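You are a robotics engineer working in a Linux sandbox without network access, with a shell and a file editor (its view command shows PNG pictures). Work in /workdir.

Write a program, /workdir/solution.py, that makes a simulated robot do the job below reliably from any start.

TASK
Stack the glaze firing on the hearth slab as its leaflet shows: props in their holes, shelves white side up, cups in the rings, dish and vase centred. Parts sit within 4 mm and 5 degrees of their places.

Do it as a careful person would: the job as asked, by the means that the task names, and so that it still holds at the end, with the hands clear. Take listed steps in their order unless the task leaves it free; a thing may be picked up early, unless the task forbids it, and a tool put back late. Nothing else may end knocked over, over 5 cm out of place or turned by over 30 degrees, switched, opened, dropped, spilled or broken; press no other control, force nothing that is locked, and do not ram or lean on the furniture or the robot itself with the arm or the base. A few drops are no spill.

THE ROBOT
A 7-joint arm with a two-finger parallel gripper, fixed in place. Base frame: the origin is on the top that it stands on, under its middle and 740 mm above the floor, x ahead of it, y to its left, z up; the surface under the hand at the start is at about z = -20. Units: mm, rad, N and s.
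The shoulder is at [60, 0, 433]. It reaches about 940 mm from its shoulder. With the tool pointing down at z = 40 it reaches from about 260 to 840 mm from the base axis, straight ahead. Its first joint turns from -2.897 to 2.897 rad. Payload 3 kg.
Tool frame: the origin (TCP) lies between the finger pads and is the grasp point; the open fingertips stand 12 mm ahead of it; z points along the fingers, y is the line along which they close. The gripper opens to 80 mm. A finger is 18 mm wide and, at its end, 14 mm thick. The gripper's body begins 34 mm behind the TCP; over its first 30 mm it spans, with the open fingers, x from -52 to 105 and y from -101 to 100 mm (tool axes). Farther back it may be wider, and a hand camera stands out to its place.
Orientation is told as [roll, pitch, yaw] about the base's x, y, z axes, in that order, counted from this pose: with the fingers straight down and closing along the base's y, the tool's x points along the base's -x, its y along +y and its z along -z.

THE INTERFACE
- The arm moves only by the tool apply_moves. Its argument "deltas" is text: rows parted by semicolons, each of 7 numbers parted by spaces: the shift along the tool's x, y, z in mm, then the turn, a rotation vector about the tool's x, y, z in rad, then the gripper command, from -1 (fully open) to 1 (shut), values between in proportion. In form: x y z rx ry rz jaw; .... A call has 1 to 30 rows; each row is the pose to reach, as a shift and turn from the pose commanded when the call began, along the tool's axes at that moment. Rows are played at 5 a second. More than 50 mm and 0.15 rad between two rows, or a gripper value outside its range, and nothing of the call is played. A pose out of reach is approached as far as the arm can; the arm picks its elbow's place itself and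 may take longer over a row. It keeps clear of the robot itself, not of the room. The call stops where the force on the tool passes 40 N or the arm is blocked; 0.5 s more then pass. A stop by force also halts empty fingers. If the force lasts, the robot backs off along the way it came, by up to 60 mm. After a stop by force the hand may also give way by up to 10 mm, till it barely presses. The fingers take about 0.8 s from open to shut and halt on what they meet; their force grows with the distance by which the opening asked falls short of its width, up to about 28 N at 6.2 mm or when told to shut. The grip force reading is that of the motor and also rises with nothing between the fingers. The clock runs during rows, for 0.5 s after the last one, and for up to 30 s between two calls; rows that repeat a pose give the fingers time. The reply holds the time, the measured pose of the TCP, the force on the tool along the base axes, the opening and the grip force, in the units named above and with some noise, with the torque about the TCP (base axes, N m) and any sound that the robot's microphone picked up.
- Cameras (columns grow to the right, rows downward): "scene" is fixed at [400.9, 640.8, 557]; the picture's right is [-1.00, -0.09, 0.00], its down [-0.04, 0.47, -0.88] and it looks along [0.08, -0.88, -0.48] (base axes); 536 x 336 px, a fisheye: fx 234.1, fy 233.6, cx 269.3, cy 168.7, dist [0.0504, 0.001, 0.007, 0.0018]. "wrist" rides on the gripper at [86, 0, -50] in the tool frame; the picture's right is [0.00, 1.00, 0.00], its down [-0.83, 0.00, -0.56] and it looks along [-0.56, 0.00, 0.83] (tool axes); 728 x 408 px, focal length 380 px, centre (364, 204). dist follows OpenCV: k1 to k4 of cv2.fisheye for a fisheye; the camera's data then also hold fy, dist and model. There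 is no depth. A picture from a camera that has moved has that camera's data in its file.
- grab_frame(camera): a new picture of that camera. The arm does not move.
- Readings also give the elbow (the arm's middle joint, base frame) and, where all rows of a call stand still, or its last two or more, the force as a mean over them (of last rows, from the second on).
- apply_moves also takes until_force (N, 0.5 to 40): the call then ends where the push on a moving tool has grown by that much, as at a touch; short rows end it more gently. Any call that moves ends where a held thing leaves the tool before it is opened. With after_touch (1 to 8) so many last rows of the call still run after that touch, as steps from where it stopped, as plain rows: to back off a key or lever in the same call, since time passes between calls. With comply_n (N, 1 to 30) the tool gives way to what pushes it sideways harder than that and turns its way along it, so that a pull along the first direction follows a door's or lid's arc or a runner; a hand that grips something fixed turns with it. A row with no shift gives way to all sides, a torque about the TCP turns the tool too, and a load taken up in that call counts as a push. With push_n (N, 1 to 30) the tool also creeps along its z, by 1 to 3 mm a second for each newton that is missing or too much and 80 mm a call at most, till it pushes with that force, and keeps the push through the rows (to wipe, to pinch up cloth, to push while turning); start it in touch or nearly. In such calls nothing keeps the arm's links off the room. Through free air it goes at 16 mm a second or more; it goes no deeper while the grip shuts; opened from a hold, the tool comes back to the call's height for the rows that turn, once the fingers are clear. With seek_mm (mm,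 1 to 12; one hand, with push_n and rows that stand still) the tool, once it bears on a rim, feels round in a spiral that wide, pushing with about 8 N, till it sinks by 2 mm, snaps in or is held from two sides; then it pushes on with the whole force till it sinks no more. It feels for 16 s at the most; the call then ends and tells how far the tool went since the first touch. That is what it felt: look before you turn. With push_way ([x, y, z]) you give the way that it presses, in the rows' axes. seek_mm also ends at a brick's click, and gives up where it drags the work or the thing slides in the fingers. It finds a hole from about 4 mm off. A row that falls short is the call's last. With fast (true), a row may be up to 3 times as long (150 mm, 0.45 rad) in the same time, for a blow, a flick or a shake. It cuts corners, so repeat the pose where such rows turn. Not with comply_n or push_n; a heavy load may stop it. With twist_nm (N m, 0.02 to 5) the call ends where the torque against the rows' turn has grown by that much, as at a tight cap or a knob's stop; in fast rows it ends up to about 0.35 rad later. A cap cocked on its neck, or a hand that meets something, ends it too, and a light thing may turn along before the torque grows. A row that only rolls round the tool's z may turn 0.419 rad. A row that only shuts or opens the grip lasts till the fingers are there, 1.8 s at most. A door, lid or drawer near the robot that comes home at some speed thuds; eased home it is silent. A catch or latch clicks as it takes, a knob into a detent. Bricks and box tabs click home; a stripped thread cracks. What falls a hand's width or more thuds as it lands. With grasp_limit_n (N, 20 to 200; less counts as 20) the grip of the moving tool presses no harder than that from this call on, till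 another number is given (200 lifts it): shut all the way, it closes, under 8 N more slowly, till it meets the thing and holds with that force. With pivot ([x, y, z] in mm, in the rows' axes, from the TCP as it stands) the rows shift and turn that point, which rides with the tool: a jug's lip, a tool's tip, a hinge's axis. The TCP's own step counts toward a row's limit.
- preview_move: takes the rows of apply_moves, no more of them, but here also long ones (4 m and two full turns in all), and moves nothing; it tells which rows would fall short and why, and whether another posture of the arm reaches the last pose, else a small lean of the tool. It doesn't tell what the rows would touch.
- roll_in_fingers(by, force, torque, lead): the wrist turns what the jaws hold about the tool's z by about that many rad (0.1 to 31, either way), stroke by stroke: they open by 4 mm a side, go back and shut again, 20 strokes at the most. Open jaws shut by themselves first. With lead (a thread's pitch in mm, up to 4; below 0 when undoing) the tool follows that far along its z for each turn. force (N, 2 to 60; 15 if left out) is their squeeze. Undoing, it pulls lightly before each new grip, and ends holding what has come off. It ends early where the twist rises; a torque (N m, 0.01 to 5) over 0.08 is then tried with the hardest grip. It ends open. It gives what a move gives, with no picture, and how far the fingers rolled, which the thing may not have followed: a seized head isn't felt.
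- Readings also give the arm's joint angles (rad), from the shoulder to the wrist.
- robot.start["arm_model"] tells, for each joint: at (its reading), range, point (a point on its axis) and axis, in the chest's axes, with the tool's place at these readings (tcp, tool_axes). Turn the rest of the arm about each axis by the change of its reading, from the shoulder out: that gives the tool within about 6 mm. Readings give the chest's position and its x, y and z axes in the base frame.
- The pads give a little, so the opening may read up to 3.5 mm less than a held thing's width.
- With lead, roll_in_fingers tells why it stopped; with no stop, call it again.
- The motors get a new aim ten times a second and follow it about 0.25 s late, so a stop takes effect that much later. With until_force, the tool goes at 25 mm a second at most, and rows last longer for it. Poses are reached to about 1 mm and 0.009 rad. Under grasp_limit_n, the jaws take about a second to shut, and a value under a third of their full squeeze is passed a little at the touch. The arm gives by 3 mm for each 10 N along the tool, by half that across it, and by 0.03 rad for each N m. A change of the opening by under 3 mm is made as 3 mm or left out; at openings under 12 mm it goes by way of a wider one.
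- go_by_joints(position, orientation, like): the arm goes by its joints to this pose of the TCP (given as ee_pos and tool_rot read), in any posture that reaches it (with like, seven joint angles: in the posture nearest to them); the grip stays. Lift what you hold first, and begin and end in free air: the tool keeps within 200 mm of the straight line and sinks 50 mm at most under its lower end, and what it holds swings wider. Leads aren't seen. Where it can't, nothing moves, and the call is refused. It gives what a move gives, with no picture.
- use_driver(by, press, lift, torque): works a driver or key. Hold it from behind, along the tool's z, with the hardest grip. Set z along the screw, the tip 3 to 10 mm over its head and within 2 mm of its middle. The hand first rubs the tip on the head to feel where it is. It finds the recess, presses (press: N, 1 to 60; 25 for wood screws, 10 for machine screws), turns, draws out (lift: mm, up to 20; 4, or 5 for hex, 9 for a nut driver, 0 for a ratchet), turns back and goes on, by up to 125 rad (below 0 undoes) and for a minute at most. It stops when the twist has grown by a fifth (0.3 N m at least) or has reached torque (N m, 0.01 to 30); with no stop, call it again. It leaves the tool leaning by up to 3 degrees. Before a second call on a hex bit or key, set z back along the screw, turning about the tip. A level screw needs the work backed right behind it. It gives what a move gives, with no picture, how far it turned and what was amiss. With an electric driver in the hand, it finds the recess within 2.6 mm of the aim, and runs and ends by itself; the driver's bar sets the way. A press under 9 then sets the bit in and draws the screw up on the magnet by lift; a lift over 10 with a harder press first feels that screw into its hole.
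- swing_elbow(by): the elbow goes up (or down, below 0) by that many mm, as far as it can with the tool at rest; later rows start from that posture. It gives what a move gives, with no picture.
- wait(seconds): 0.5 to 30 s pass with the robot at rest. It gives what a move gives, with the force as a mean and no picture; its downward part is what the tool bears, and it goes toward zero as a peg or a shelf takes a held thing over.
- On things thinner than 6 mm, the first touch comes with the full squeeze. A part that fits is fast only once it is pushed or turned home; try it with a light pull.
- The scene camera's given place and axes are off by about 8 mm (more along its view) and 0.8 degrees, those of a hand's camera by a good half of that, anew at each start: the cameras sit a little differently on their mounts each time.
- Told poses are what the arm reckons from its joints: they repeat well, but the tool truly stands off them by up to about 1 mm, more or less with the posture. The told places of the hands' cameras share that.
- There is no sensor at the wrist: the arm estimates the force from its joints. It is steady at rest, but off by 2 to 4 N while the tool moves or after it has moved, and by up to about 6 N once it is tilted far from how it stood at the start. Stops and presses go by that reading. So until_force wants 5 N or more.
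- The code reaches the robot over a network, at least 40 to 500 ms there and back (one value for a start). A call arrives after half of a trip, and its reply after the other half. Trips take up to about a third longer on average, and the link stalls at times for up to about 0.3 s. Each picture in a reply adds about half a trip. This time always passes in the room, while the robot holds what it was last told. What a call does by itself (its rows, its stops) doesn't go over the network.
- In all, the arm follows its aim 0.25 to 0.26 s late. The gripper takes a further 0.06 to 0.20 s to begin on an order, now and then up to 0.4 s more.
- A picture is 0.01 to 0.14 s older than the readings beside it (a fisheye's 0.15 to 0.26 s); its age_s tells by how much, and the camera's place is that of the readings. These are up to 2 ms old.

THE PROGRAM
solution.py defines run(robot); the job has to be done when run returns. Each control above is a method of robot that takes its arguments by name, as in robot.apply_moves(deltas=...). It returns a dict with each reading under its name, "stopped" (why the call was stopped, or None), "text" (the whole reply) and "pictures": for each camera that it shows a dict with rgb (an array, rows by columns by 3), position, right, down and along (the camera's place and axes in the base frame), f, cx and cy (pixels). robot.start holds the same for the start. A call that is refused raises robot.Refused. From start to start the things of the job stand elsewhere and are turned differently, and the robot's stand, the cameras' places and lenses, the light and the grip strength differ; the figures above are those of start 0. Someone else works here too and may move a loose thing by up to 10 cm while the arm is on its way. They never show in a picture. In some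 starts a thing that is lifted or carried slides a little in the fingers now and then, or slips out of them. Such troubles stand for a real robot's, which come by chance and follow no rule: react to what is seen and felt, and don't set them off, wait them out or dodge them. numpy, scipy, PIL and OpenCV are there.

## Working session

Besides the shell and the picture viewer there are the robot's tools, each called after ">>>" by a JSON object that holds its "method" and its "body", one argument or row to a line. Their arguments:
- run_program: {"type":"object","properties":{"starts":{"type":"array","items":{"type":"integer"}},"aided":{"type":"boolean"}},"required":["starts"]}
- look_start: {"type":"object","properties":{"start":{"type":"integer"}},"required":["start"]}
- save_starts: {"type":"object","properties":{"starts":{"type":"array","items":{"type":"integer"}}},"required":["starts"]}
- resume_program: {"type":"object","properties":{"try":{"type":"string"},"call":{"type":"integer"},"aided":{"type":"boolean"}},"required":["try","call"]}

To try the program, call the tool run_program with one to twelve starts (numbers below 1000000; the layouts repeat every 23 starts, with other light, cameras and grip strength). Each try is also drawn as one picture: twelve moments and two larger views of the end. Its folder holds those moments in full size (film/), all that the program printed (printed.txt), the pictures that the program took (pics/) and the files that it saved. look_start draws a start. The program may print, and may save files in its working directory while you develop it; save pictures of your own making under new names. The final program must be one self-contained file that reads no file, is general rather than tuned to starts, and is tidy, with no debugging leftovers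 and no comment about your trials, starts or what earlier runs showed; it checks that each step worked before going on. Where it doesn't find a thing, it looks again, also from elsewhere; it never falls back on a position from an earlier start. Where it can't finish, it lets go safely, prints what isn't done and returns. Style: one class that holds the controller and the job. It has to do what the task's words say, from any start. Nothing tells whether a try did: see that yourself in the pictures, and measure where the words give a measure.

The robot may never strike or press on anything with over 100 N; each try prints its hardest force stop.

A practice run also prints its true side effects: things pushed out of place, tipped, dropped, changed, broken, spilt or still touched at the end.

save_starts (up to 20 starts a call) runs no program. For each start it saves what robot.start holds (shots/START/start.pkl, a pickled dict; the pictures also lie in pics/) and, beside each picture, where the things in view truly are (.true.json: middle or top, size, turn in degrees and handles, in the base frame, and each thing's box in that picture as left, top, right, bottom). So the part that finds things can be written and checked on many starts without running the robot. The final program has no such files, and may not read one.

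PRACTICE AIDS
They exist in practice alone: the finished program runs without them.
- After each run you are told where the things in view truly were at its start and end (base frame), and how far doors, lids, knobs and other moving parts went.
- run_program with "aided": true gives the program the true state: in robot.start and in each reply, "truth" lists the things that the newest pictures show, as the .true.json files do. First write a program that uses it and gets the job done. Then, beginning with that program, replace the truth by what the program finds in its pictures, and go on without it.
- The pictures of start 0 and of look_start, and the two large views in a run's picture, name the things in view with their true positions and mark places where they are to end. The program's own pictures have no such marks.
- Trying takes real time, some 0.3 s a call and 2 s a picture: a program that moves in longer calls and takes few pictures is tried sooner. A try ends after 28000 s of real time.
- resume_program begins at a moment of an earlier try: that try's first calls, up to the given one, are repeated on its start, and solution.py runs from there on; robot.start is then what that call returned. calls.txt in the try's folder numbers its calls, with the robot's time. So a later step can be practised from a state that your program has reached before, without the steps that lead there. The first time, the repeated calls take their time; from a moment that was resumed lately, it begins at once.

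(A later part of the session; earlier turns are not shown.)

```bash
cd /workdir; pkill -f t63; grep -c . tmp/syn3.txt; grep "NO" tmp/syn3.txt; cat src/p0_head.py src/p4_ctrl.py
```

```text
90
207 [250. 610.] (t4) 69s NO PLAN short[-28, -109, 18]/0/D827/90
209 [200. 660.] (c5) (s14T) 98s NO PLAN dish[-8, -139, 7]/0/D883/90
"""Stacks a glaze firing on the hearth slab, in the order that its leaflet shows.

The hand camera is calibrated on the slab's rings and holes, and the parts are found by
fitting their outlines to several pictures. Every grasp and set-down is planned against a
model of the arm and the bench, and is looked at again before the job goes on.

Units are mm and rad. A pose is a position and a matrix whose columns are its axes. The
board's frame has x along the board towards the shelf racks and y towards the leaflet.
"""
import contextlib
import functools
import itertools
from types import SimpleNamespace as Record

import cv2
import numpy as np
from scipy import ndimage
from scipy.spatial.transform import Rotation

UP = np.array([0.0, 0.0, 1.0])
DEG = np.pi / 180


# ---------------------------------------------------------------- the controller and the job

# The leaflet's steps: the kind of part, its tier, the places on that tier and their height over the slab.
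CENTRE = np.zeros((1, 3))
LEAFLET = [("tall", 0, HOLES, 35.0), ("cup", 0, RINGS, 20.5), ("shelf", 0, CENTRE, 75.0),
           ("short", 1, HOLES, 102.5), ("dish", 1, CENTRE, 95.0), ("shelf", 1, CENTRE, 130.0),
           ("vase", 2, CENTRE, 176.0)]

# Views in the board's frame: a target, the way to look, the distance and the axis that lies across the picture.
SLAB_VIEWS = [((0, 0, 17), (-0.6, -0.2, -1), 260, 1), ((0, 0, 17), (0, -0.6, -1), 220, 0),
              ((0, 0, 17), (0.6, 0, -1), 240, 1), ((0, 0, 17), (0, 0.5, -1), 200, 0)]
BENCH_VIEWS = ([((x, 45, 0), (0, 0.3, -1), 360, 0) for x in (-340, -120, 100, 370)]
               + [((340, -80, 0), (-0.3, 0, -1), 330, 1), ((230, 30, 0), (0.7, 0, -1), 320, 1)]
               + [((x, -115, 0), (0, 0.1, -1), 360, 0) for x in (340, 130, -100, -330)]
               + [((x, -35, 0), (0, -0.35, -1), 360, 0) for x in (-330, -100, 130, 340)])
NOOK_VIEWS = ([((400, y, 0), (-0.35, 0, -1), 330, 1) for y in (-100, 100)]
              + [((x, 110, 0), (0.45, 0, -1), 330, 1) for x in (260, 60, -140, -340)]
              + [((x, -40, 0), (-0.5, 0, -1), 380, 1) for x in (-400, -200, 0, 200)])
SAFE_Z, PARTS_TOP, SEATED, MOVES, SETBACKS = 350.0, 85.0, 2.4, 40, 14


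def name_of(thing):
    return thing.kind + " prop" * (thing.kind in PROPS)


class Setback(Exception):
    """A step did not work; the job goes on after a fresh look at the spot named."""

    def __init__(self, why, spot=None):
        super().__init__(why)
        self.spot = spot


class Stuck(Exception):
    """The job cannot go on."""


class KilnStacker:
    def __init__(self, robot):
        self.robot = robot
        self.opening, self.load, self.held_width, self.hung = 80.0, None, 0.0, UP
        self.board = self.slab = self.reference = None
        self.mount = np.zeros(7)
        self.parts = []
        self.steps = [Record(kind=kind, tier=tier, spot=spot, height=height, part=None)
                      for kind, tier, spots, height in LEAFLET for spot in spots]
        self.note(robot.start)
        self.camera_drift = told_tool(robot.start["pictures"]["wrist"]).pos - self.tool.pos

    # ------------------------------------------------------------ what is known

    def note(self, reply):
        self.q = np.array(reply["joint angles"], float)
        self.tool = body("tool", reply["ee_pos"], Rotation.from_euler("xyz", reply["tool_rot"]).as_matrix() @ TOOL_DOWN)
        self.width, self.stopped = reply["gripper_width"], reply.get("stopped")

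    def placed(self):
        return [step.part for step in self.steps if step.part]

    def fixed(self):
        return furniture(self.board, self.slab) + self.placed()

    def obstacles(self, but=None):
        return [thing for thing in self.fixed() + self.parts if thing is not but]

    def cover(self):
        return hand_balls(self.width, self.load)

    def ceiling(self):
        """The space in which loose parts may stand."""
        return block(self.board, [-480, -260, -60], [500, 180, PARTS_TOP])

    def support(self, tier):
        return ([self.slab] + [step.part for step in self.steps if step.kind == "shelf"])[tier]

    def goal_of(self, step):
        support = self.support(step.tier) or self.slab
        R = rot(2, np.arctan2(support.R[1, 0], support.R[0, 0]))
        return body(step.kind, [*(support.pos + R @ step.spot)[:2], SLAB_Z + step.height], R)

    def open_steps(self):
        """The places of the first of the leaflet's steps that is not done."""
        undone = [step for step in self.steps if not step.part]
        return [step for step in undone if (step.kind, step.tier) == (undone[0].kind, undone[0].tier)]

    def top_steps(self):
        """The steps that are done and not covered by a shelf."""
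        done = [step for step in self.steps if step.part]
        covered = [step.tier for step in done if step.kind == "shelf"]
        return [step for step in done if step.tier not in covered or (step.kind, step.tier) == ("shelf", covered[-1])]

    def missing(self):
        known = [part.kind for part in self.placed() + self.parts]
        return {kind: count - known.count(kind) for kind, count in COUNTS.items() if count > known.count(kind)}

    # ------------------------------------------------------------ moving

    def moved(self, reply):
        """Takes in a motion's reply, and tells of a load that has left the fingers."""
        self.note(reply)
        if self.load and self.width < self.held_width - 6:
            name, self.load = name_of(self.load), None
            raise Setback(f"the {name} slipped out of the fingers", self.tool.pos * [1, 1, 0])

    def play(self, rows, **options):
        """Plays rows of a pose and an opening."""
        text = []
        for pose, opening in rows:
            step = relative(self.tool, pose)
            text.append(" ".join(f"{value:.4f}" for value in (*step.pos, *turn_of(step.R), 1 - opening / 40)))
        self.opening = rows[-1][1]
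        self.moved(self.robot.apply_moves(deltas=";".join(text), **options))

    def glide(self, *poses, step=20.0, **options):
        """Moves the tool through poses along straight lines; False if it was stopped."""
        rows, last = [], self.tool
        for pose in poses:
            twist = turn_of(last.R.T @ pose.R)
            count = int(max(norm(pose.pos - last.pos) / step, norm(twist) / 0.08)) + 1
            rows += [(body("tool", last.pos + share * (pose.pos - last.pos), last.R @ turn(share * twist)),
                      self.opening) for share in np.linspace(0, 1, count + 1)[1:]]
            last = pose
        for first in range(0, len(rows), 30):
            self.play(rows[first:first + 30], **options)
            if self.stopped:
                return False
        return True

    def set_fingers(self, *openings):
        self.play([(self.tool, float(np.clip(opening, 0, 80))) for opening in openings])

    def swing(self, goal, depth=0):
        """One straight motion of the joints, in halves where the arm would not go it at once."""
        tools = tool_at(np.linspace(self.q, goal, 9))
        straight = np.linspace(tools.pos[0], tools.pos[-1], 9)
        if norm(tools.pos - straight).max() < 120 and tools.pos[:, 2].min() > straight[:, 2].min() - 35:
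            try:
                orientation = Rotation.from_matrix(tools.R[-1] @ TOOL_DOWN).as_euler("xyz")
                self.moved(self.robot.go_by_joints(position=tools.pos[-1].tolist(), orientation=orientation.tolist(),
                                                   like=goal.tolist()))
                return not self.stopped and np.abs(self.q - goal).max() < 0.35
            except self.robot.Refused:
                if depth > 2:
                    return self.glide(*[body("tool", p, R) for p, R in zip(tools.pos[1:], tools.R[1:])])
        return self.swing((self.q + goal) / 2, depth + 1) and self.swing(goal, depth + 1)

    def travel(self, goal):
        """Goes to a posture by a way that keeps clear of everything known; False if it doesn't get there."""
        if np.abs(goal - self.q).max() < 0.02:
            return True
        way = route(self.q, goal, self.cover(), self.obstacles(), self.ceiling())
        return way is not None and all(self.swing(q) for q in way)

    def rise(self):
        """Lifts the hand over the parts, if that is free."""
        up = shifted(self.tool, np.linspace(0, 1, 6)[:, None] * np.clip(220 - self.tool.pos[2], 0, 120) * UP)
        room = gap(up.pos, up.R, self.cover(), self.obstacles())
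        if room.min() >= min(room[0] - 1, 8) and norm(up.pos[-1] - up.pos[0]) > 5:
            self.glide(body("tool", up.pos[-1], up.R), until_force=15)

    # ------------------------------------------------------------ looking

    def picture(self, told=None):
        if told is None:
            self.moved(self.robot.wait(seconds=0.5))
            told = self.robot.grab_frame(camera="wrist")["pictures"]["wrist"]
        return develop(Record(rgb=told["rgb"], tool=shifted(told_tool(told), -self.camera_drift), width=self.width,
                              f=told["f"], centre=np.array([told["cx"], told["cy"]]) - 0.5))

    def look_from(self, spots):
        """Pictures of places, each given in the board's frame by a target, a direction and a distance."""
        if self.opening < 75:
            self.set_fingers(80)
        views = []
        for target, direction, reach, wide in spots:
            options = viewpoints(to_world(self.board, target), self.board.R @ direction, reach,
                                 None if wide is None else self.board.R[:, wide], self.q, self.cover(),
                                 self.obstacles() + [self.ceiling()])
            if any(self.travel(q) for q in options[:3]):
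                views.append(self.picture())
        return views

    def look_round(self, spot, reach=290):
        """Pictures of a spot from three sides."""
        directions = 0.5 * heading(np.arctan2(spot[1], spot[0]) + np.radians([-85, 0, 85])) - UP
        return self.look_from([(to_local(self.board, spot), d @ self.board.R, reach, None) for d in directions])

    def find_slab(self):
        """Looks round from a safe height till the slab shows."""
        found = spot_slab(self.picture(self.robot.start["pictures"]["wrist"]), self.mount)
        self.glide(shifted(self.tool, max(SAFE_Z - self.tool.pos[2], 0) * UP), step=40)
        first = last = np.arctan2(self.tool.pos[1], self.tool.pos[0])
        yaw = 0.0
        for radius, aside in itertools.product((400, 520), np.radians([0, 35, -35, 70, -70, 110, -110])):
            if found:
                break
            bearing = np.clip(first + aside, -1.6, 2.4)
            shares = np.linspace(0, 1, int(abs(bearing - last) / 0.3) + 2)[1:]
            self.glide(*[body("tool", radius * heading(last + share * (bearing - last)) + SAFE_Z * UP,
                              rot(2, yaw + share * (bearing - yaw)) @ TOOL_DOWN) for share in shares], step=45)
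            last = yaw = bearing
            found = spot_slab(self.picture(), self.mount)
        if not found:
            raise Stuck("the hearth slab is nowhere in sight")
        self.slab, self.board = found, body("board", found.pos * [1, 1, 0], found.R)

    def calibrate(self):
        """Measures the camera's mount on the slab; gives the pictures taken, which show the whole bench."""
        for _ in range(3):
            self.parts = racked_shelves(self.board)
            close = self.look_from(SLAB_VIEWS)
            slab = next(filter(None, (spot_slab(view, self.mount) for view in close[::-1])), self.slab)
            rough = fit(slab, close, self.mount, [], (10, 10, 0.05, 0.001, 0.001, 0.003), (12, 8, 5, 3),
                        mount_slack=(8, 8, 10, 0.003, 0.003, 0.003, 0.3))
            self.slab, self.board = rough.thing, body("board", rough.thing.pos * [1, 1, 0], rough.thing.R)
            views = self.look_from(BENCH_VIEWS)
            fine = fit(rough.thing, close + views, rough.mount, self.parts, (10, 10, 0.05, 0.001, 0.001, 0.03),
                       (6, 4, 2.5, 1.5, 1), mount_slack=(8, 8, 10, 0.012, 0.012, 0.012, 2))
            if fine.share > 0.7:
                self.slab, self.mount, self.parts = fine.thing, fine.mount, []
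                self.board = body("board", self.slab.pos * [1, 1, 0], self.slab.R)
                self.reference = slab_shade(close + views, self.mount, self.fixed())
                return views
        raise Stuck("the camera could not be calibrated on the slab")

    def match(self, thing, views, slack):
        """A known thing's fit to pictures, within a slack about its known pose."""
        others = [other for other in self.obstacles(thing)
                  if thing is not self.slab or other.kind != "block" or other.name != "slab"]
        others += [carried(views[0].tool, self.load)] if self.load else []
        return fit(thing, views, self.mount, others, slack, (4, 2.5, 1.5))

    def stands(self, thing, views):
        """Whether pictures show a known thing in its known place; None if they show too little of it."""
        views = close_to(thing, views)
        rise = 2 if thing.kind == "shelf" and len(views) > 1 else 0.2
        result = self.match(thing, views, (2, 2, rise, 0.015, 0.015, 0.02))
        return None if result.count < 40 else bool(result.share > 0.55 and in_place(result.thing, thing))

    def aligned(self, view):
        """A picture with its place corrected by the slab, where that shows."""
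        result = self.match(self.slab, [view], (2, 2, 0.1, 0.0005, 0.0005, 0.002))
        if result.count < 18 or result.share < 0.8 or not close_to(self.slab, [view]):
            return view
        return Record(**{**vars(view), "tool": shifted(view.tool, self.slab.pos - result.thing.pos)})

    def check_slab(self, views):
        """Follows the slab, if it has been shifted."""
        if self.stands(self.slab, views) is not False:
            return
        guesses = [self.slab, *filter(None, (spot_slab(view, self.mount) for view in views))]
        others = self.placed() + self.parts
        result = max((fit(guess, views, self.mount, others, (8, 8, 0.05, 0.001, 0.001, 0.06), (12, 8, 4, 2.5, 1.5))
                      for guess in guesses), key=lambda entry: entry.met.sum())
        if result.count > 60 and result.share > 0.65:
            self.slab = result.thing

    def remeasure(self, part, views):
        """A part as pictures show it now: as it was if they agree or show too little of it, None if it has gone."""
        if part.sure and self.stands(part, views) is not False:
            return part
        others, views = self.obstacles(part), close_to(part, views)
        if part.kind == "shelf":
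            result = refind_shelf(part, views, self.mount, others)
        else:
            result = best_fit([part], views, self.mount, others, part.kind)
        if result.count < 40:
            return doubted(part)
        if result.share < 0.55:
            return None
        return measured(result, others) if len(result.edges) > 1 else doubted(part)

    def take_stock(self, views):
        """Brings what is known of the slab, the stack and the loose parts up to date with new pictures."""
        self.check_slab(views)
        views = [self.aligned(view) for view in views]
        for step in self.top_steps():
            if step.part and self.stands(step.part, views) is False:
                for other in self.steps:
                    if other.part and (other is step or (step.kind == "shelf" and other.tier > step.tier)):
                        self.parts.append(doubted(other.part))
                        other.part = None
        for part in list(self.parts):
            now = self.remeasure(part, views)
            self.parts = [other for other in self.parts if other is not part] + ([now] if now else [])
        if "shelf" in self.missing():
            self.parts += find_shelves(views, self.mount, self.obstacles(), self.reference, self.board,
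                                       self.missing()["shelf"])
        if set(self.missing()) - {"shelf"}:
            self.parts += find_parts(views, self.mount, self.obstacles(), self.reference,
                                     search_places(self.board, self.obstacles()), self.missing())
        for step in self.steps:
            if not step.part and self.support(step.tier):
                step.part = next((part for part in self.parts if part.sure and in_place(part, self.goal_of(step))),
                                 None)
                self.parts = [part for part in self.parts if part is not step.part]

    def search(self, views):
        """Takes stock, and looks again from elsewhere for parts that are missing or were poorly seen."""
        self.take_stock(views)
        for spots in (NOOK_VIEWS, BENCH_VIEWS) if len(views) > 6 else (BENCH_VIEWS, NOOK_VIEWS):
            if self.missing():
                self.take_stock(self.look_from(spots))
        for spot in [part.pos for part in self.parts if not part.sure]:
            if any(not part.sure and norm(part.pos - spot) < 20 for part in self.parts):
                self.take_stock(self.look_round(spot))

    # ------------------------------------------------------------ handling

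    def sighted_shift(self, part):
        """How far a part that is about to be taken lies from where it is expected; None if it isn't there."""
        result = self.match(part, [self.picture()], (1, 1, 0.1, 0.005, 0.005, 0.005))
        shift = result.thing.pos - part.pos
        if result.count < 15:
            return np.zeros(3)
        return shift if result.share > 0.45 and norm(shift) < 4 else None

    def take(self, move):
        """Grasps a part and lifts it off its place."""
        stand, part, name = move.take, move.part, name_of(move.part)
        self.set_fingers(stand.opening)
        if not self.travel(stand.q_back):
            raise Setback(f"the arm did not get to the {name}", part.pos)
        shift = self.sighted_shift(part)
        if shift is None:
            raise Setback(f"the {name} is not where it was", part.pos)
        tool = shifted(stand.tool, shift * (part.kind != "shelf"))
        if not self.glide(backed(tool, STAND_OFF - 10), tool, step=6, until_force=14):
            trouble = f"the hand met something on its way to the {name}"
        elif self.sighted_shift(part) is None:
            trouble = f"the {name} is not between the fingers"
        else:
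            slowly = np.arange(stand.opening - 4, move.grip.width, -4) if stand.opening > move.grip.width + 30 else []
            self.set_fingers(*slowly, 0)
            trouble = None if -5 < self.width - move.grip.width < 3 else f"the fingers did not close well on the {name}"
        if trouble:
            self.set_fingers(stand.opening)
            self.glide(backed(tool, STAND_OFF))
            raise Setback(trouble, part.pos)
        self.parts = [other for other in self.parts if other is not part]
        self.load = relative(self.tool, shifted(stand.part, tool.pos - stand.tool.pos))
        self.load.pos[1] = 0.0  # the fingers centre what they close on
        self.held_width, self.hung = self.width, -self.tool.R[2]
        self.glide(shifted(tool, 0.2 * stand.lift), step=4)
        self.glide(shifted(tool, stand.lift), step=14)

    def check_load(self, view):
        """Measures how the load sits in the fingers, where it may have slid."""
        seen = carried(view.tool, self.load), view, self.mount, self.obstacles()
        if self.load.kind == "shelf":
            self.load = relative(view.tool, fit_held_shelf(*seen, self.hung))
        else:
            self.load = relative(view.tool, fit_held(*seen, (self.hung, -view.tool.R[2])))

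    def stack_shift(self, view, spot):
        """How far a spot on top of the stack seems to lie off its known place; None if the stack isn't there."""
        things = [step.part for step in self.top_steps() if step.kind in ("shelf", *PROPS)]
        things += [] if any(thing.kind == "shelf" for thing in things) else [self.slab]
        fits = [(thing, self.match(thing, [view], (1, 1, 0.2, 0.001, 0.001, 0.008))) for thing in things]
        fits = [(thing, result) for thing, result in fits if result.count >= 15]
        if sum(result.count for _, result in fits) > 80 and max(result.share for _, result in fits) < 0.35:
            return None
        total, weights = np.zeros(3), 10.0
        for thing, result in fits:
            shift = to_world(result.thing, to_local(thing, spot)) - spot
            weight = result.met.sum() * (result.share > 0.6) * (norm(shift) < 3.5)
            total, weights = total + weight * shift, weights + weight
        return total * [1, 1, 0] / weights * (1 if self.load.kind in ("shelf", *PROPS) else 0.5)

    def touch_down(self, tool, way):
        """Lowers the load from just above till it touches; gives how far short of the tool's pose that was."""
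        self.glide(shifted(tool, 7 * way), shifted(tool, -1.5 * way), step=1.5, until_force=8)
        return (self.tool.pos - tool.pos) @ way

    def feel_for_hole(self, tool, early):
        """Sets a prop down at spots along the way it may have slid, till its peg sinks; False if it never does."""
        along, best = unit(np.cross(tool.R[:, 1], UP)), tool
        for offset in (4.5, -4.5, 9, -9):
            self.glide(shifted(self.tool, 5 * UP), step=5)
            spot = shifted(tool, offset * along + max(early - 6, 0) * UP)
            self.glide(shifted(spot, 10 * UP), step=5, until_force=10)
            height = self.touch_down(spot, UP) + max(early - 6, 0)
            if height < max(SEATED, early - 2.8):
                return True
            if height > early + 2.8:
                self.glide(shifted(self.tool, 5 * UP), shifted(best, (height + 5) * UP), step=5)
                return self.touch_down(shifted(best, early * UP), UP) < 1.5
        return False

    def lower(self, stand, onto_stack):
        """Brings the load down on its place, by sight and then by touch; tells what kept it from there, or None."""
        if not self.travel(stand.q_up):
            return "way"
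        way = unit(stand.lift)
        for high in (True, False):
            view = self.picture()
            self.check_load(view)
            shift = self.stack_shift(view, stand.part.pos) if onto_stack else np.zeros(3)
            tool = carried(shifted(stand.part, 0 if shift is None else shift), inverse(self.load, "tool"))
            if shift is None:
                trouble = "stack"
            elif norm(tool.pos - stand.tool.pos) > 7 or norm(turn_of(tool.R @ stand.tool.R.T)) > 0.1:
                trouble = "grip"
            elif high:
                free = self.glide(shifted(tool, 0.8 * stand.lift), shifted(tool, 10 * way), step=6, until_force=12)
                trouble = None if free else "touch"
            else:
                early = self.touch_down(tool, way)
                pegged = onto_stack and self.load.kind in PROPS
                seated = (early < SEATED or self.feel_for_hole(tool, early)) if pegged else early < 7
                trouble = None if seated else "touch"
            if trouble:
                sunk = max((stand.tool.pos + stand.lift - self.tool.pos) @ way, 0)
                self.glide(shifted(self.tool, sunk * way), step=10)
                return trouble
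        return None

    def release(self, opening):
        """Opens the fingers, slowly where the load sinks with them, and backs away."""
        steps = np.arange(self.width + 3.5, opening - 2, 3.5) if self.load.kind == "shelf" else []
        self.load = None
        self.set_fingers(*steps, opening)
        tool = self.tool
        self.glide(backed(tool, 20), step=8)
        self.glide(backed(tool, STAND_OFF))

    def stand_for(self, place):
        """How to set the load down at a place, as it now sits in the fingers."""
        grip = Record(tool=inverse(self.load, "tool"), width=self.held_width)
        return plan_put(place, grip, self.q, self.obstacles())

    def put(self, move, onto_stack):
        """Sets the load at its goal; where that fails, somewhere from where it can be taken anew."""
        stand, goal = move.put, move.goal
        for _ in range(4):
            trouble = self.lower(stand, onto_stack)
            if not trouble:
                return self.release(stand.opening)
            stand = trouble != "stack" and self.stand_for(goal)
            if not stand:
                break
        if goal.kind == "shelf":
            askew = [body("shelf", goal.pos + PEG * UP, rot(2, angle * DEG) @ goal.R) for angle in (7, -7, 14, -14)]
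            places = askew * (trouble != "stack") + [move.part]
        else:
            places = [move.part, *itertools.chain(*resting_places(goal.kind, self.board, self.obstacles()))]
        for place in places:
            stand = self.stand_for(place)
            if stand and not self.lower(stand, False):
                self.release(stand.opening)
                self.parts.append(doubted(place))
                raise Setback(f"the {name_of(goal)} would not go to its place", goal.pos)
        raise Stuck(f"there is no way to set the {name_of(goal)} down")

    def confirm(self, step):
        """Whether one picture shows a part in its place, and its neighbours still in theirs."""
        views = [self.aligned(self.picture())]
        return self.stands(step.part, views) and all(self.stands(other.part, views) is not False
                                                     for other in self.top_steps() if other is not step)

    def let_go(self):
        """Lowers what the hand still holds till it touches, and leaves it there."""
        self.glide(shifted(self.tool, -300 * UP), step=5, until_force=8)
        self.release(self.width + 20)

    # ------------------------------------------------------------ the job

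    def inspect_stack(self):
        top = max([SLAB_Z] + [part.pos[2] for part in self.placed()])
        self.search(self.look_round(np.r_[self.slab.pos[:2], top], 270))

    def early_move(self):
        """Before the stack is begun, a move that brings a part out from where the stack would box it in."""
        for part in self.parts if not self.placed() else []:
            before = itertools.takewhile(lambda step: step.kind != part.kind, self.steps)
            stack = [self.goal_of(step) for step in before]
            if part.kind != "shelf" and stack and norm((part.pos - self.slab.pos)[:2]) < 230:
                if boxed_in(part, self.q, self.fixed() + stack + racked_shelves(self.board)[:1], 9):
                    move = plan_detour(part, [], self.board, self.q, self.obstacles(part))
                    if move:
                        return move
        return None

    def advance(self):
        """Makes one move toward the next of the leaflet's steps."""
        steps = self.open_steps()
        goals = [self.goal_of(step) for step in steps]
        scene = self.parts, self.fixed(), self.board, self.q
        move = self.early_move() or choose_move(goals, *scene) or make_room(goals, *scene)
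        if not move:
            spot = next((part.pos for part in self.parts if part.kind == steps[0].kind), None)
            raise Setback(f"there is no way to bring a {name_of(steps[0])} to its place", spot)
        step = next((step for step, goal in zip(steps, goals) if goal is move.goal), None)
        self.take(move)
        self.put(move, step is not None)
        part = doubted(move.goal)
        if not step:
            self.parts.append(part)
            return self.search(self.look_round(part.pos))
        step.part = part
        following = self.open_steps()
        if part.kind == "shelf" or not following or following[0].kind == "shelf" or not self.confirm(step):
            self.inspect_stack()

    def stack(self):
        self.find_slab()
        self.search(self.calibrate())
        setbacks, doubt = 0, None
        for _ in range(MOVES):
            try:
                if doubt:
                    self.rise()
                    self.search(self.look_from(BENCH_VIEWS) if doubt.spot is None else self.look_round(doubt.spot, 320))
                    doubt = None
                if not self.open_steps():
                    return
                self.advance()
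            except Setback as setback:
                print(f"Looking again: {setback}.")
                setbacks, doubt = setbacks + 1, setback
                if setbacks > SETBACKS:
                    break
        raise Stuck("too many tries went wrong")

    def run(self):
        try:
            self.stack()
            print("The firing is stacked.")
        except (Stuck, self.robot.Refused) as reason:
            undone = [name_of(step) for step in self.steps if not step.part]
            print(f"Stopped: {reason}. Not in place: {', '.join(undone)}.")
            with contextlib.suppress(Setback, self.robot.Refused):
                if self.load:
                    self.let_go()
```

```bash
cd /workdir; cat src/p1_geom.py
```

```text
# ---------------------------------------------------------------- geometry


def norm(v):
    return np.sqrt(np.einsum("...i,...i", v, v))


def unit(v):
    return v / np.maximum(norm(v), 1e-9)[..., None]


def rot(axis, angle):
    """Rotation matrices about the x, y or z axis (0, 1, 2)."""
    c, s = np.cos(angle), np.sin(angle)
    i, j = (axis + 1) % 3, (axis + 2) % 3
    R = np.zeros(np.shape(angle) + (3, 3))
    R[..., axis, axis] = 1
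    R[..., i, i], R[..., j, j], R[..., j, i], R[..., i, j] = c, c, s, -s
    return R


def turn(vector):
    return Rotation.from_rotvec(vector).as_matrix()


def turn_of(R):
    return Rotation.from_matrix(R).as_rotvec()


def frame_along(axis):
    """Axes whose z is the given direction and whose x is level."""
    z = unit(np.asarray(axis, float))
    x = unit(np.cross(UP, z)) if abs(z[2]) < 0.99999 else np.array([1.0, 0, 0])
    x = unit(x - z * (x @ z))
    return np.column_stack([x, np.cross(z, x), z])


def heading(angle):
    return np.stack([np.cos(angle), np.sin(angle), np.zeros(np.shape(angle))], -1)


def tilt_of(axis):
    return np.arccos(np.clip(axis[..., 2], -1, 1))


def body(kind, pos, R, **more):
    return Record(kind=kind, pos=np.array(pos, float), R=np.array(R, float), **more)


def to_world(frame, points):
    return np.asarray(points, float) @ frame.R.T + frame.pos


def to_local(frame, points):
    return (np.asarray(points, float) - frame.pos) @ frame.R


def carried(frame, thing):
    """A thing given in a frame's axes, in the axes that this frame is given in."""
    return body(thing.kind, to_world(frame, thing.pos), frame.R @ thing.R)


def relative(frame, thing):
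    return body(thing.kind, to_local(frame, thing.pos), frame.R.T @ thing.R)


def shifted(pose, by):
    return body(pose.kind, pose.pos + by, pose.R)


def backed(tool, by):
    return shifted(tool, -by * tool.R[..., 2])


def inverse(pose, kind):
    return body(kind, -pose.pos @ pose.R, pose.R.T)


# ---------------------------------------------------------------- the kit and its bench

TABLE_Z, BOARD_Z, HOLDER_Z, SLAB_Z = -20.0, -8.0, -2.0, 17.0
SLAB_CORNERS = np.array([(100, 105, 0), (-100, 105, 0), (-100, -95, 0), (100, -95, 0)], float)
PEG, BARE_FOOT = 4.0, 9.0
HOLE_RADIUS, RING_RADIUS = 7.0, 22.1
SHELF_FLAT, COAT_FLAT, SHELF_HALF, SHELF_HOLE = 79.7, 76.5, 5.13, 6.3
HOLES = 64.0 * heading(np.radians([90, 210, 330]))
RINGS = 46.0 * heading(np.radians([30, 150, 270]))
RACK_X, RACK_YS, RACK_TILT = 285.0, (48.0, 133.0), 80 * DEG


def prop_profile(length):
    return [(0, 0), (3.5, 0), (6, PEG), (13.5, PEG), (13.5, length - PEG), (6, length - PEG),
            (3.5, length), (0, length)]


def centred(profile):
    profile = np.array(profile, float)
    return profile - [0, profile[:, 1].max() / 2]


# The round parts as (radius, height) from the middle of the foot over the rim, about their middle.
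PROFILES = {
    "tall": centred(prop_profile(78)),
    "short": centred(prop_profile(53)),
    "cup": centred([(0, 0), (15.5, 0), (19.4, BARE_FOOT), (21.2, 13.3), (22.4, 39.4), (21.2, 41), (18.7, 41),
                    (17.5, 39.4), (17, 30)]),
    "dish": centred([(0, 0), (18.3, 0), (27.0, 12), (28.7, 29.4), (25.5, 30), (24.1, 29.2), (23, 20)]),
    "vase": centred([(0, 0), (18.2, 0), (27.1, 18.5), (26.5, 40.7), (15.3, 65.5), (17.4, 81.3), (14, 82),
                     (12.4, 81.3), (11.5, 72)]),
}
RIMS = {"tall": (3, 4), "short": (3, 4), "cup": (1, 2, 7), "dish": (5,), "vase": (7,)}
PROPS = ("tall", "short")
HALF = {kind: profile[:, 1].max() for kind, profile in PROFILES.items()}
COUNTS = {"tall": 3, "short": 3, "cup": 3, "dish": 1, "vase": 1, "shelf": 2}


def radius_at(kind, height):
    """The outer radius of a round part at a height along its axis."""
    profile = PROFILES[kind]
    wall = profile[1:np.argmax(profile[:, 1]) + 1]
    return np.interp(height, wall[:, 1] + 1e-6 * np.arange(len(wall)), wall[:, 0])


def block(frame, low, high, name="furniture"):
    low, high = np.array(low, float), np.array(high, float)
    return body("block", to_world(frame, (low + high) / 2), frame.R, half=(high - low) / 2, name=name)


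def furniture(board, slab):
    """The slab and all that stands fixed on and beside the bench, as blocks."""
    leaflet = body("frame", to_world(board, [0, 186, TABLE_Z]), board.R @ rot(0, -30 * DEG))
    return [
        block(board, [-456, -252, -200], [1200, 420, TABLE_Z], "table"),
        block(board, [-400, -160, -60], [400, 160, BOARD_Z], "board"),
        block(board, [165, -150, -60], [375, -30, HOLDER_Z], "holder"),
        block(slab, SLAB_CORNERS[2] - 80 * UP, SLAB_CORNERS[0], "slab"),
        *[block(board, [RACK_X - 50, y - 33, -60], [RACK_X + 50, y + 6, 22], "rack") for y in RACK_YS],
        block(leaflet, [-435, 0, 0], [435, 30, 308], "leaflet"),
        block(board, [498, -190, -60], [700, 0, 8], "boxes"),
        block(board, [500, 45, -60], [700, 180, 58], "feeder"),
        block(board, [520, 180, -60], [1200, 420, 130], "twine"),
        block(board, [-1500, -300, -200], [-520, 1200, 400], "workbench"),
    ]


def distance(thing, points):
    """The signed distance from points to a block, a shelf or a round part."""
    p = to_local(thing, points)
    if thing.kind == "block":
        d = np.abs(p) - thing.half
        return norm(np.maximum(d, 0)) + np.minimum(np.maximum(np.maximum(d[..., 0], d[..., 1]), d[..., 2]), 0)
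    x, y, z = np.abs(p[..., 0]), np.abs(p[..., 1]), p[..., 2]
    if thing.kind == "shelf":
        out, over = np.maximum(x, 0.5 * x + 0.866 * y) - SHELF_FLAT, np.abs(z) - SHELF_HALF
    elif thing.kind in PROPS:
        peg = np.hypot(np.maximum(np.hypot(x, y) - 4, 0), np.maximum(np.abs(z) - HALF[thing.kind], 0))
        out, over = np.hypot(x, y) - 13.5, np.abs(z) - HALF[thing.kind] + PEG
        return np.minimum(peg, np.hypot(np.maximum(out, 0), np.maximum(over, 0))
                          + np.minimum(np.maximum(out, over), 0))
    else:
        out, over = np.hypot(x, y) - radius_at(thing.kind, z), np.abs(z) - HALF[thing.kind]
    return np.hypot(np.maximum(out, 0), np.maximum(over, 0)) + np.minimum(np.maximum(out, over), 0)


def skin(thing):
    """Points that cover a part's surface."""
    if thing.kind == "shelf":
        corners = SHELF_FLAT / 0.866 * heading((30 + 60 * np.arange(7)) * DEG)
        rim = np.concatenate([np.linspace(a, b, 7)[:-1] for a, b in zip(corners, corners[1:])])
        local = np.concatenate([rim + SHELF_HALF * UP, rim - SHELF_HALF * UP, rim[::2] * 0.65, rim[::6] * 0.3])
    else:
        half = HALF[thing.kind] - (PEG if thing.kind in PROPS else 0)
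        circle = heading(np.arange(12) * 30 * DEG)
        heights = np.linspace(0.01 - half, half - 0.01, int(half / 8) + 2)
        local = np.concatenate([circle * radius_at(thing.kind, h) + h * UP for h in heights]
                               + [np.outer([-1, 1], UP) * HALF[thing.kind]])
    return to_world(thing, local)


# ---------------------------------------------------------------- the arm

SHOULDER = np.array([60.0, 0.0, 433.0])
UPPER_ARM, FOREARM, WRIST = np.array([[82.5, 0, 316], [-82.5, 0, 384], [-88, 0, 207]])
JOINT_LOW = np.array([-2.0, -1.2, -2.8, 0.16, -2.8, -0.52, -3.58])
JOINT_HIGH = np.array([2.8, 1.67, 2.8, 2.9, 2.8, 3.05, 2.02])
STRETCHED = 0.56
TOOL_DOWN = np.diag([-1.0, 1.0, -1.0])
CAMERA_AT = np.array([86.0, 0.0, -50.0])
CAMERA_AXES = rot(1, -34.25 * DEG) @ rot(2, 90 * DEG)


def balls(xs, ys, zs, radius):
    return [(x, y, z, radius) for x in xs for y in ys for z in zs]


# Balls (x, y, z, radius) that cover the links, each in its own frame, and the hand in the tool's.
LINK_BALLS = [np.array(link, float) for link in (
    balls([0], [0, 55], [0], 57) + [(-40, 25, -50, 58), (-82, 0, -100, 58), (-82, 0, -190, 60)],
    [(0, -55, 0, 57), (-40, -25, 45, 58), (-82, 0, 100, 58)],
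    [(0, 0, -220, 58), (0, 25, -180, 52), (0, 70, -130, 40), (0, 85, -70, 42), (0, 75, 0, 57)],
    [(0, 0, 0, 54), (-45, 0, 0, 52), (-88, 0, -35, 52), (-88, 0, 10, 50)])]
HAND_BALLS = np.array(
    balls([-9, 9], np.linspace(-91, 91, 14), [-44], 10) + balls([-12, 12], np.linspace(-87, 87, 10), [-60], 14)
    + balls([-13, 13], np.linspace(-86, 86, 8), [-79], 16) + balls([0], [55, 75, 94], [-99], 12)
    + [(0, 0, -108, 36), (0, 0, -138, 48)] + balls([-24, 24], [-52, -78], [-123], 23)
    + balls([-40], [-7, 7], [-55, -76], 15) + [(95, 0, -63, 21), (70, 0, -78, 10), (48, 0, -88, 10)], float)
FINGER_BALLS = np.array([(x, y, z, 3) for x in (-6.5, 0, 6.5) for y, z in (
    (3, 9), (11, 9), (3, -2), (13, 1), (16, -6), (20, -14), (23, -22), (23, -31), (5, -14))], float)


def chain(q):
    """The frames (origin, axes) of the upper arm, forearm, forearm's end, wrist and tool."""
    R3 = rot(2, q[..., 0]) @ rot(1, q[..., 1]) @ rot(2, q[..., 2])
    R4 = R3 @ rot(1, q[..., 3])
    R5 = R4 @ rot(2, q[..., 4])
    R6 = R5 @ rot(1, q[..., 5])
    elbow = SHOULDER + R3 @ UPPER_ARM
    wrist = elbow + R4 @ FOREARM
    return (elbow, R3), (elbow, R4), (wrist, R5), (wrist, R6), (wrist + R6 @ WRIST, R6 @ rot(2, q[..., 6]))


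def tool_at(q):
    return body("tool", *chain(q)[-1])


def postures(tool):
    """The arm's postures that give a pose of the tool, one for each of many angles of the last joint."""
    q7 = np.linspace(JOINT_LOW[6], JOINT_HIGH[6], 140)
    R6 = tool.R @ rot(2, -q7)
    span = tool.pos - R6 @ WRIST - SHOULDER
    upper, fore = norm(UPPER_ARM), norm(FOREARM)
    bend = (norm(span) ** 2 - upper ** 2 - fore ** 2) / (2 * upper * fore)
    q4 = np.arccos(np.clip(bend, -1, 1)) + np.arctan2(82.5, 316) + np.arctan2(82.5, 384)
    in4, in6 = rot(1, -q4) @ UPPER_ARM + FOREARM, np.einsum("nji,nj->ni", R6, span)
    sine = -in6[:, 1] / in4[:, 0]
    ok = (np.abs(bend) < 1) & (np.abs(sine) < 1)
    q7, R6, q4, in4, in6, sine = (a[ok] for a in (q7, R6, q4, in4, in6, sine))
    found = []
    for q5 in (np.arcsin(sine), np.pi - np.arcsin(sine)):
        q6 = np.arctan2(in4[:, 0] * np.cos(q5), in4[:, 2]) - np.arctan2(in6[:, 0], in6[:, 2])
        R3 = R6 @ rot(1, -q6) @ rot(2, -q5) @ rot(1, -q4)
        q1, q3 = np.arctan2(R3[:, 1, 2], R3[:, 0, 2]), np.arctan2(R3[:, 2, 1], -R3[:, 2, 0])
        q2 = tilt_of(R3[:, :, 2])
        found += [np.c_[q1, q2, q3, q4, q5, q6, q7], np.c_[q1 + np.pi, -q2, q3 + np.pi, q4, q5, q6, q7]]
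    middle = (JOINT_LOW + JOINT_HIGH) / 2
    q = (np.vstack(found) - middle + np.pi) % (2 * np.pi) - np.pi + middle
    return q[within_limits(q) & (np.abs(q[:, 2]) < 1.9)]


def within_limits(q):
    return ((q > JOINT_LOW) & (q < JOINT_HIGH)).all(-1)


def follow(q, tool):
    """The posture that the least joint motion from q gives for a nearby pose, or None."""
    for _ in range(25):
        (elbow, R3), (_, R4), (wrist, R5), _, (tcp, R) = chain(q)
        miss = np.r_[tool.pos - tcp, 200 * turn_of(tool.R @ R.T)]
        if norm(miss) < 0.05:
            return q if within_limits(q) else None
        axes = np.array([UP, heading(q[0] + np.pi / 2), R3[:, 2], R3[:, 1], R4[:, 2], R5[:, 1], R[:, 2]])
        pivots = np.array([SHOULDER, SHOULDER, SHOULDER, elbow, wrist, wrist, tcp])
        J = np.hstack([np.cross(axes, tcp - pivots), 200 * axes]).T
        step = J.T @ np.linalg.solve(J @ J.T + 4 * np.eye(6), miss)
        q = q + step * min(1, 0.15 / np.abs(step).max())
    return None


def hand_balls(opening, load=None):
    """The balls of the hand and its fingers, with the surface of a load given in the tool's axes."""
    finger = FINGER_BALLS + [0, opening / 2, 0, 0]
    parts = [HAND_BALLS, finger, finger * [1, -1, 1, 1]]
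    if load is not None:
        parts.append(np.pad(skin(load), ((0, 0), (0, 1))))
    return np.vstack(parts)


def gap(pos, R, cover, obstacles):
    """For each of many poses, how far its balls keep from the obstacles (60 mm at the most)."""
    points = pos[..., None, :] + cover[:, :3] @ np.swapaxes(R, -1, -2)
    shape = points.shape[:-2]
    points = points.reshape(-1, len(cover), 3)
    middles = points.mean(1)
    extent = (norm(cover[:, :3] - cover[:, :3].mean(0)) + cover[:, 3]).max()
    least = np.full(len(points), 60.0)
    for thing in obstacles:
        near = distance(thing, middles) - extent < least
        if near.any():
            least[near] = np.minimum(least[near], (distance(thing, points[near]) - cover[:, 3]).min(1))
    return least.reshape(shape)


def arm_gap(q, obstacles):
    return np.min([gap(o, R, cover, obstacles) for (o, R), cover in zip(chain(q), LINK_BALLS)], 0)


def told_tool(picture):
    """The tool's pose that goes with a hand camera's told place."""
    R = Rotation.from_matrix(np.column_stack([picture["right"], picture["down"], picture["along"]])).as_matrix()
    R = R @ CAMERA_AXES.T
    return body("tool", picture["position"] - R @ CAMERA_AT, R)
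```

```bash
cd /workdir; cat tmp/lg.sh; tmp/lg.sh 023 75 170 | head -120
```

```text
#!/bin/sh
# usage: lg.sh run start : compact outline
grep -n -E "choose_move|^ *! |STATE|stock|< (lower|confirm)|REFUSED" runs/$1_start$2/log.txt | sed -e 's/np.float[0-9]*//g' | cut -c1-${3:-200}
79:   stock slab slab[396.6 466.7  17. ][0. 0. 1.] placed [] missing {}
93:STATE 58 cpu 38
94:    . choose_move move tall[428.9 623.6  31. ][0. 0. 1.] -> tall[351.3 421.4  52. ][0. 0. 1.] cost 0.4 lean 0 234.7s
144:< confirm True
145:STATE 82 cpu 274
146:    . choose_move move tall[217.4 661.1  31. ][0. 0. 1.] -> tall[458.4 450.1  52. ][0. 0. 1.] cost 0.9 lean 10 134.8s
198:< confirm True
199:STATE 106 cpu 409
200:    . choose_move move tall[ 88.5 796.7  -6.6][-0.67  0.74  0.  ] -> tall[453.2 268.7   5.5][-0.87 -0.5   0.  ] cost 11.1 lean 90 68.0s
265:   stock slab slab[396.6 466.7  17. ][0. 0. 1.] placed [('tall', '[ 0.3 -0.6  0. ]t0'), ('tall', '[-0.6 -0.9  0. ]t0')] missing {}
277:STATE 140 cpu 480
278:    . choose_move move tall[454.1 271.3   4.9][-0.86 -0.51 -0.  ] -> tall[380.  528.5  52. ][0. 0. 1.] cost 4.9 lean 60 2.8s
334:< confirm True
335:STATE 164 cpu 484
336:    . choose_move move cup[654.8 399.7  12.5][0. 0. 1.] -> cup[352.1 478.6  37.5][0. 0. 1.] cost 0.6 lean 0 7.2s
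396:< confirm True
397:STATE 190 cpu 493
398:    . choose_move move cup[504.1 155.4  12.5][0. 0. 1.] -> cup[408.5 422.2  37.5][0. 0. 1.] cost 0.7 lean 0 4.3s
457:< confirm True
458:STATE 215 cpu 501
459:    . choose_move move cup[631.6 229.1  12.5][0. 0. 1.] -> cup[429.1 499.2  37.5][0. 0. 1.] cost 0.5 lean 0 1.9s
540:   stock slab slab[396.6 466.7  17. ][0. 0. 1.] placed [('tall', '[ 0.3 -0.6  0. ]t0'), ('tall', '[-0.6 -0.9  0. ]t0'), ('tall', '[-1.  -0.5  0. ]t0'), ('cup', '[-0.9
548:STATE 249 cpu 506
549:    . choose_move move shelf[100.7 573.8  71.6][0.7  0.7  0.17] -> shelf[396.6 466.7  92. ][0. 0. 1.] cost 4.8 lean 90 0.8s
625:   stock slab slab[396.6 466.7  17. ][0. 0. 1.] placed [('tall', '[ 0.3 -0.6  0. ]t0'), ('tall', '[-0.6 -0.9  0. ]t0'), ('tall', '[-0.  -0.5  0. ]t0'), ('cup', '[-0.9
632:STATE 283 cpu 513
633:    . choose_move move short[606.7 538.3  -7. ][0.71 0.71 0.02] -> short[351.3 421.4 119.5][0. 0. 1.] cost 4.4 lean 80 4.4s
684:< confirm True
685:STATE 307 cpu 519
686:    . choose_move move short[334.2 591.1  18.5][0. 0. 1.] -> short[458.4 450.1 119.5][0. 0. 1.] cost 1.2 lean 10 4.8s
742:< confirm True
743:STATE 333 cpu 526
744:    . choose_move move short[299.8 640.1  20.5][0. 0. 1.] -> short[380.  528.5 119.5][0. 0. 1.] cost 0.3 lean 0 3.1s
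799:< confirm True
800:STATE 357 cpu 530
801:    . choose_move move dish[546.6 282.8   7. ][0. 0. 1.] -> dish[396.6 466.7 112. ][0. 0. 1.] cost 0.6 lean 0 4.0s
876:   stock slab slab[396.6 466.7  17. ][0. 0. 1.] placed [('tall', '[ 0.3 -0.6  0. ]t0'), ('tall', '[-0.6 -0.9  0. ]t0'), ('tall', '[-0.  -0.5  0. ]t0'), ('cup', '[-0.9
879:STATE 391 cpu 538
880:    . choose_move move shelf[160.7 633.9  71.4][0.7  0.7  0.17] -> shelf[396.6 466.7 147. ][0. 0. 1.] cost 1.6 lean 90 0.4s
951:   stock slab slab[396.6 466.7  17. ][0. 0. 1.] placed [('tall', '[ 0.3 -0.6  0. ]t0'), ('tall', '[-0.6 -0.9  0. ]t0'), ('tall', '[-0.  -0.5  0. ]t0'), ('cup', '[-0.9
954:STATE 425 cpu 546
955:    . choose_move move shelf[400.  466.6 145.5][ 0.03 -0.    1.  ] -> shelf[396.6 466.7 147. ][0. 0. 1.] cost 1.6 lean 90 0.8s
965: ! take Setback('the shelf is not where it was')
989:   stock slab slab[396.6 466.7  17. ][0. 0. 1.] placed [('tall', '[ 0.3 -0.6  0. ]t0'), ('tall', '[-0.6 -0.9  0. ]t0'), ('tall', '[-0.  -0.5  0. ]t0'), ('cup', '[-0.9
992:STATE 444 cpu 549
993:    . choose_move move shelf[400.1 466.5 147.1][0. 0. 1.] -> shelf[396.6 466.7 147. ][0. 0. 1.] cost 1.7 lean 90 0.7s
1064:   stock slab slab[396.6 466.7  17. ][0. 0. 1.] placed [('tall', '[ 0.3 -0.6  0. ]t0'), ('tall', '[-0.6 -0.9  0. ]t0'), ('tall', '[-0.  -0.5  0. ]t0'), ('cup', '[-0.
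1067:STATE 478 cpu 556
1068:    . choose_move move shelf[400.1 466.3 145.5][0.03 0.   1.  ] -> shelf[396.6 466.7 147. ][0. 0. 1.] cost 1.5 lean 90 0.7s
1078: ! take Setback('the shelf is not where it was')
1102:   stock slab slab[396.6 466.7  17. ][0. 0. 1.] placed [('tall', '[ 0.3 -0.6  0. ]t0'), ('tall', '[-0.6 -0.9  0. ]t0'), ('tall', '[-0.  -0.5  0. ]t0'), ('cup', '[-0.
1105:STATE 497 cpu 559
1106:    . choose_move move shelf[400.2 466.3 147. ][0. 0. 1.] -> shelf[396.6 466.7 147. ][0. 0. 1.] cost 1.7 lean 90 0.5s
1177:   stock slab slab[396.6 466.7  17. ][0. 0. 1.] placed [('tall', '[ 0.3 -0.6  0. ]t0'), ('tall', '[-0.6 -0.9  0. ]t0'), ('tall', '[-0.  -0.5  0. ]t0'), ('cup', '[-0.
1180:STATE 531 cpu 565
1181:    . choose_move move shelf[400.2 466.4 145.4][0.04 0.   1.  ] -> shelf[396.6 466.7 147. ][0. 0. 1.] cost 1.6 lean 90 0.6s
1191: ! take Setback('the shelf is not where it was')
1215:   stock slab slab[396.6 466.7  17. ][0. 0. 1.] placed [('tall', '[ 0.3 -0.6  0. ]t0'), ('tall', '[-0.6 -0.9  0. ]t0'), ('tall', '[-0.  -0.5  0. ]t0'), ('cup', '[-0.
1218:STATE 550 cpu 567
1219:    . choose_move move shelf[400.2 466.4 145.4][0.04 0.   1.  ] -> shelf[396.6 466.7 147. ][0. 0. 1.] cost 1.6 lean 90 0.7s
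1229: ! take Setback('the shelf is not where it was')
1253:   stock slab slab[396.6 466.7  17. ][0. 0. 1.] placed [('tall', '[ 0.3 -0.6  0. ]t0'), ('tall', '[-0.6 -0.9  0. ]t0'), ('tall', '[-0.  -0.5  0. ]t0'), ('cup', '[-0.
1256:STATE 569 cpu 570
1257:    . choose_move move shelf[400.2 466.4 145.4][0.04 0.   1.  ] -> shelf[396.6 466.7 147. ][0. 0. 1.] cost 1.6 lean 90 0.7s
1267: ! take Setback('the shelf is not where it was')
1291:   stock slab slab[396.6 466.7  17. ][0. 0. 1.] placed [('tall', '[ 0.3 -0.6  0. ]t0'), ('tall', '[-0.6 -0.9  0. ]t0'), ('tall', '[-0.  -0.5  0. ]t0'), ('cup', '[-0.
1294:STATE 588 cpu 573
1295:    . choose_move move shelf[400.3 466.4 147. ][0. 0. 1.] -> shelf[396.6 466.7 147. ][0. 0. 1.] cost 1.8 lean 90 0.7s
1364:   stock slab slab[396.6 466.7  17. ][0. 0. 1.] placed [('tall', '[ 0.3 -0.6  0. ]t0'), ('tall', '[-0.6 -0.9  0. ]t0'), ('tall', '[-0.  -0.5  0. ]t0'), ('cup', '[-0.
1366:STATE 621 cpu 577
1367:    . choose_move move vase[678.1 280.1  33. ][0. 0. 1.] -> vase[396.6 466.7 193. ][0. 0. 1.] cost 0.5 lean 0 1.4s
1432:   stock slab slab[396.6 466.7  17. ][0. 0. 1.] placed [('tall', '[ 0.3 -0.6  0. ]t0'), ('tall', '[-0.6 -0.9  0. ]t0'), ('tall', '[-0.  -0.5  0. ]t0'), ('cup', '[-0.
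```

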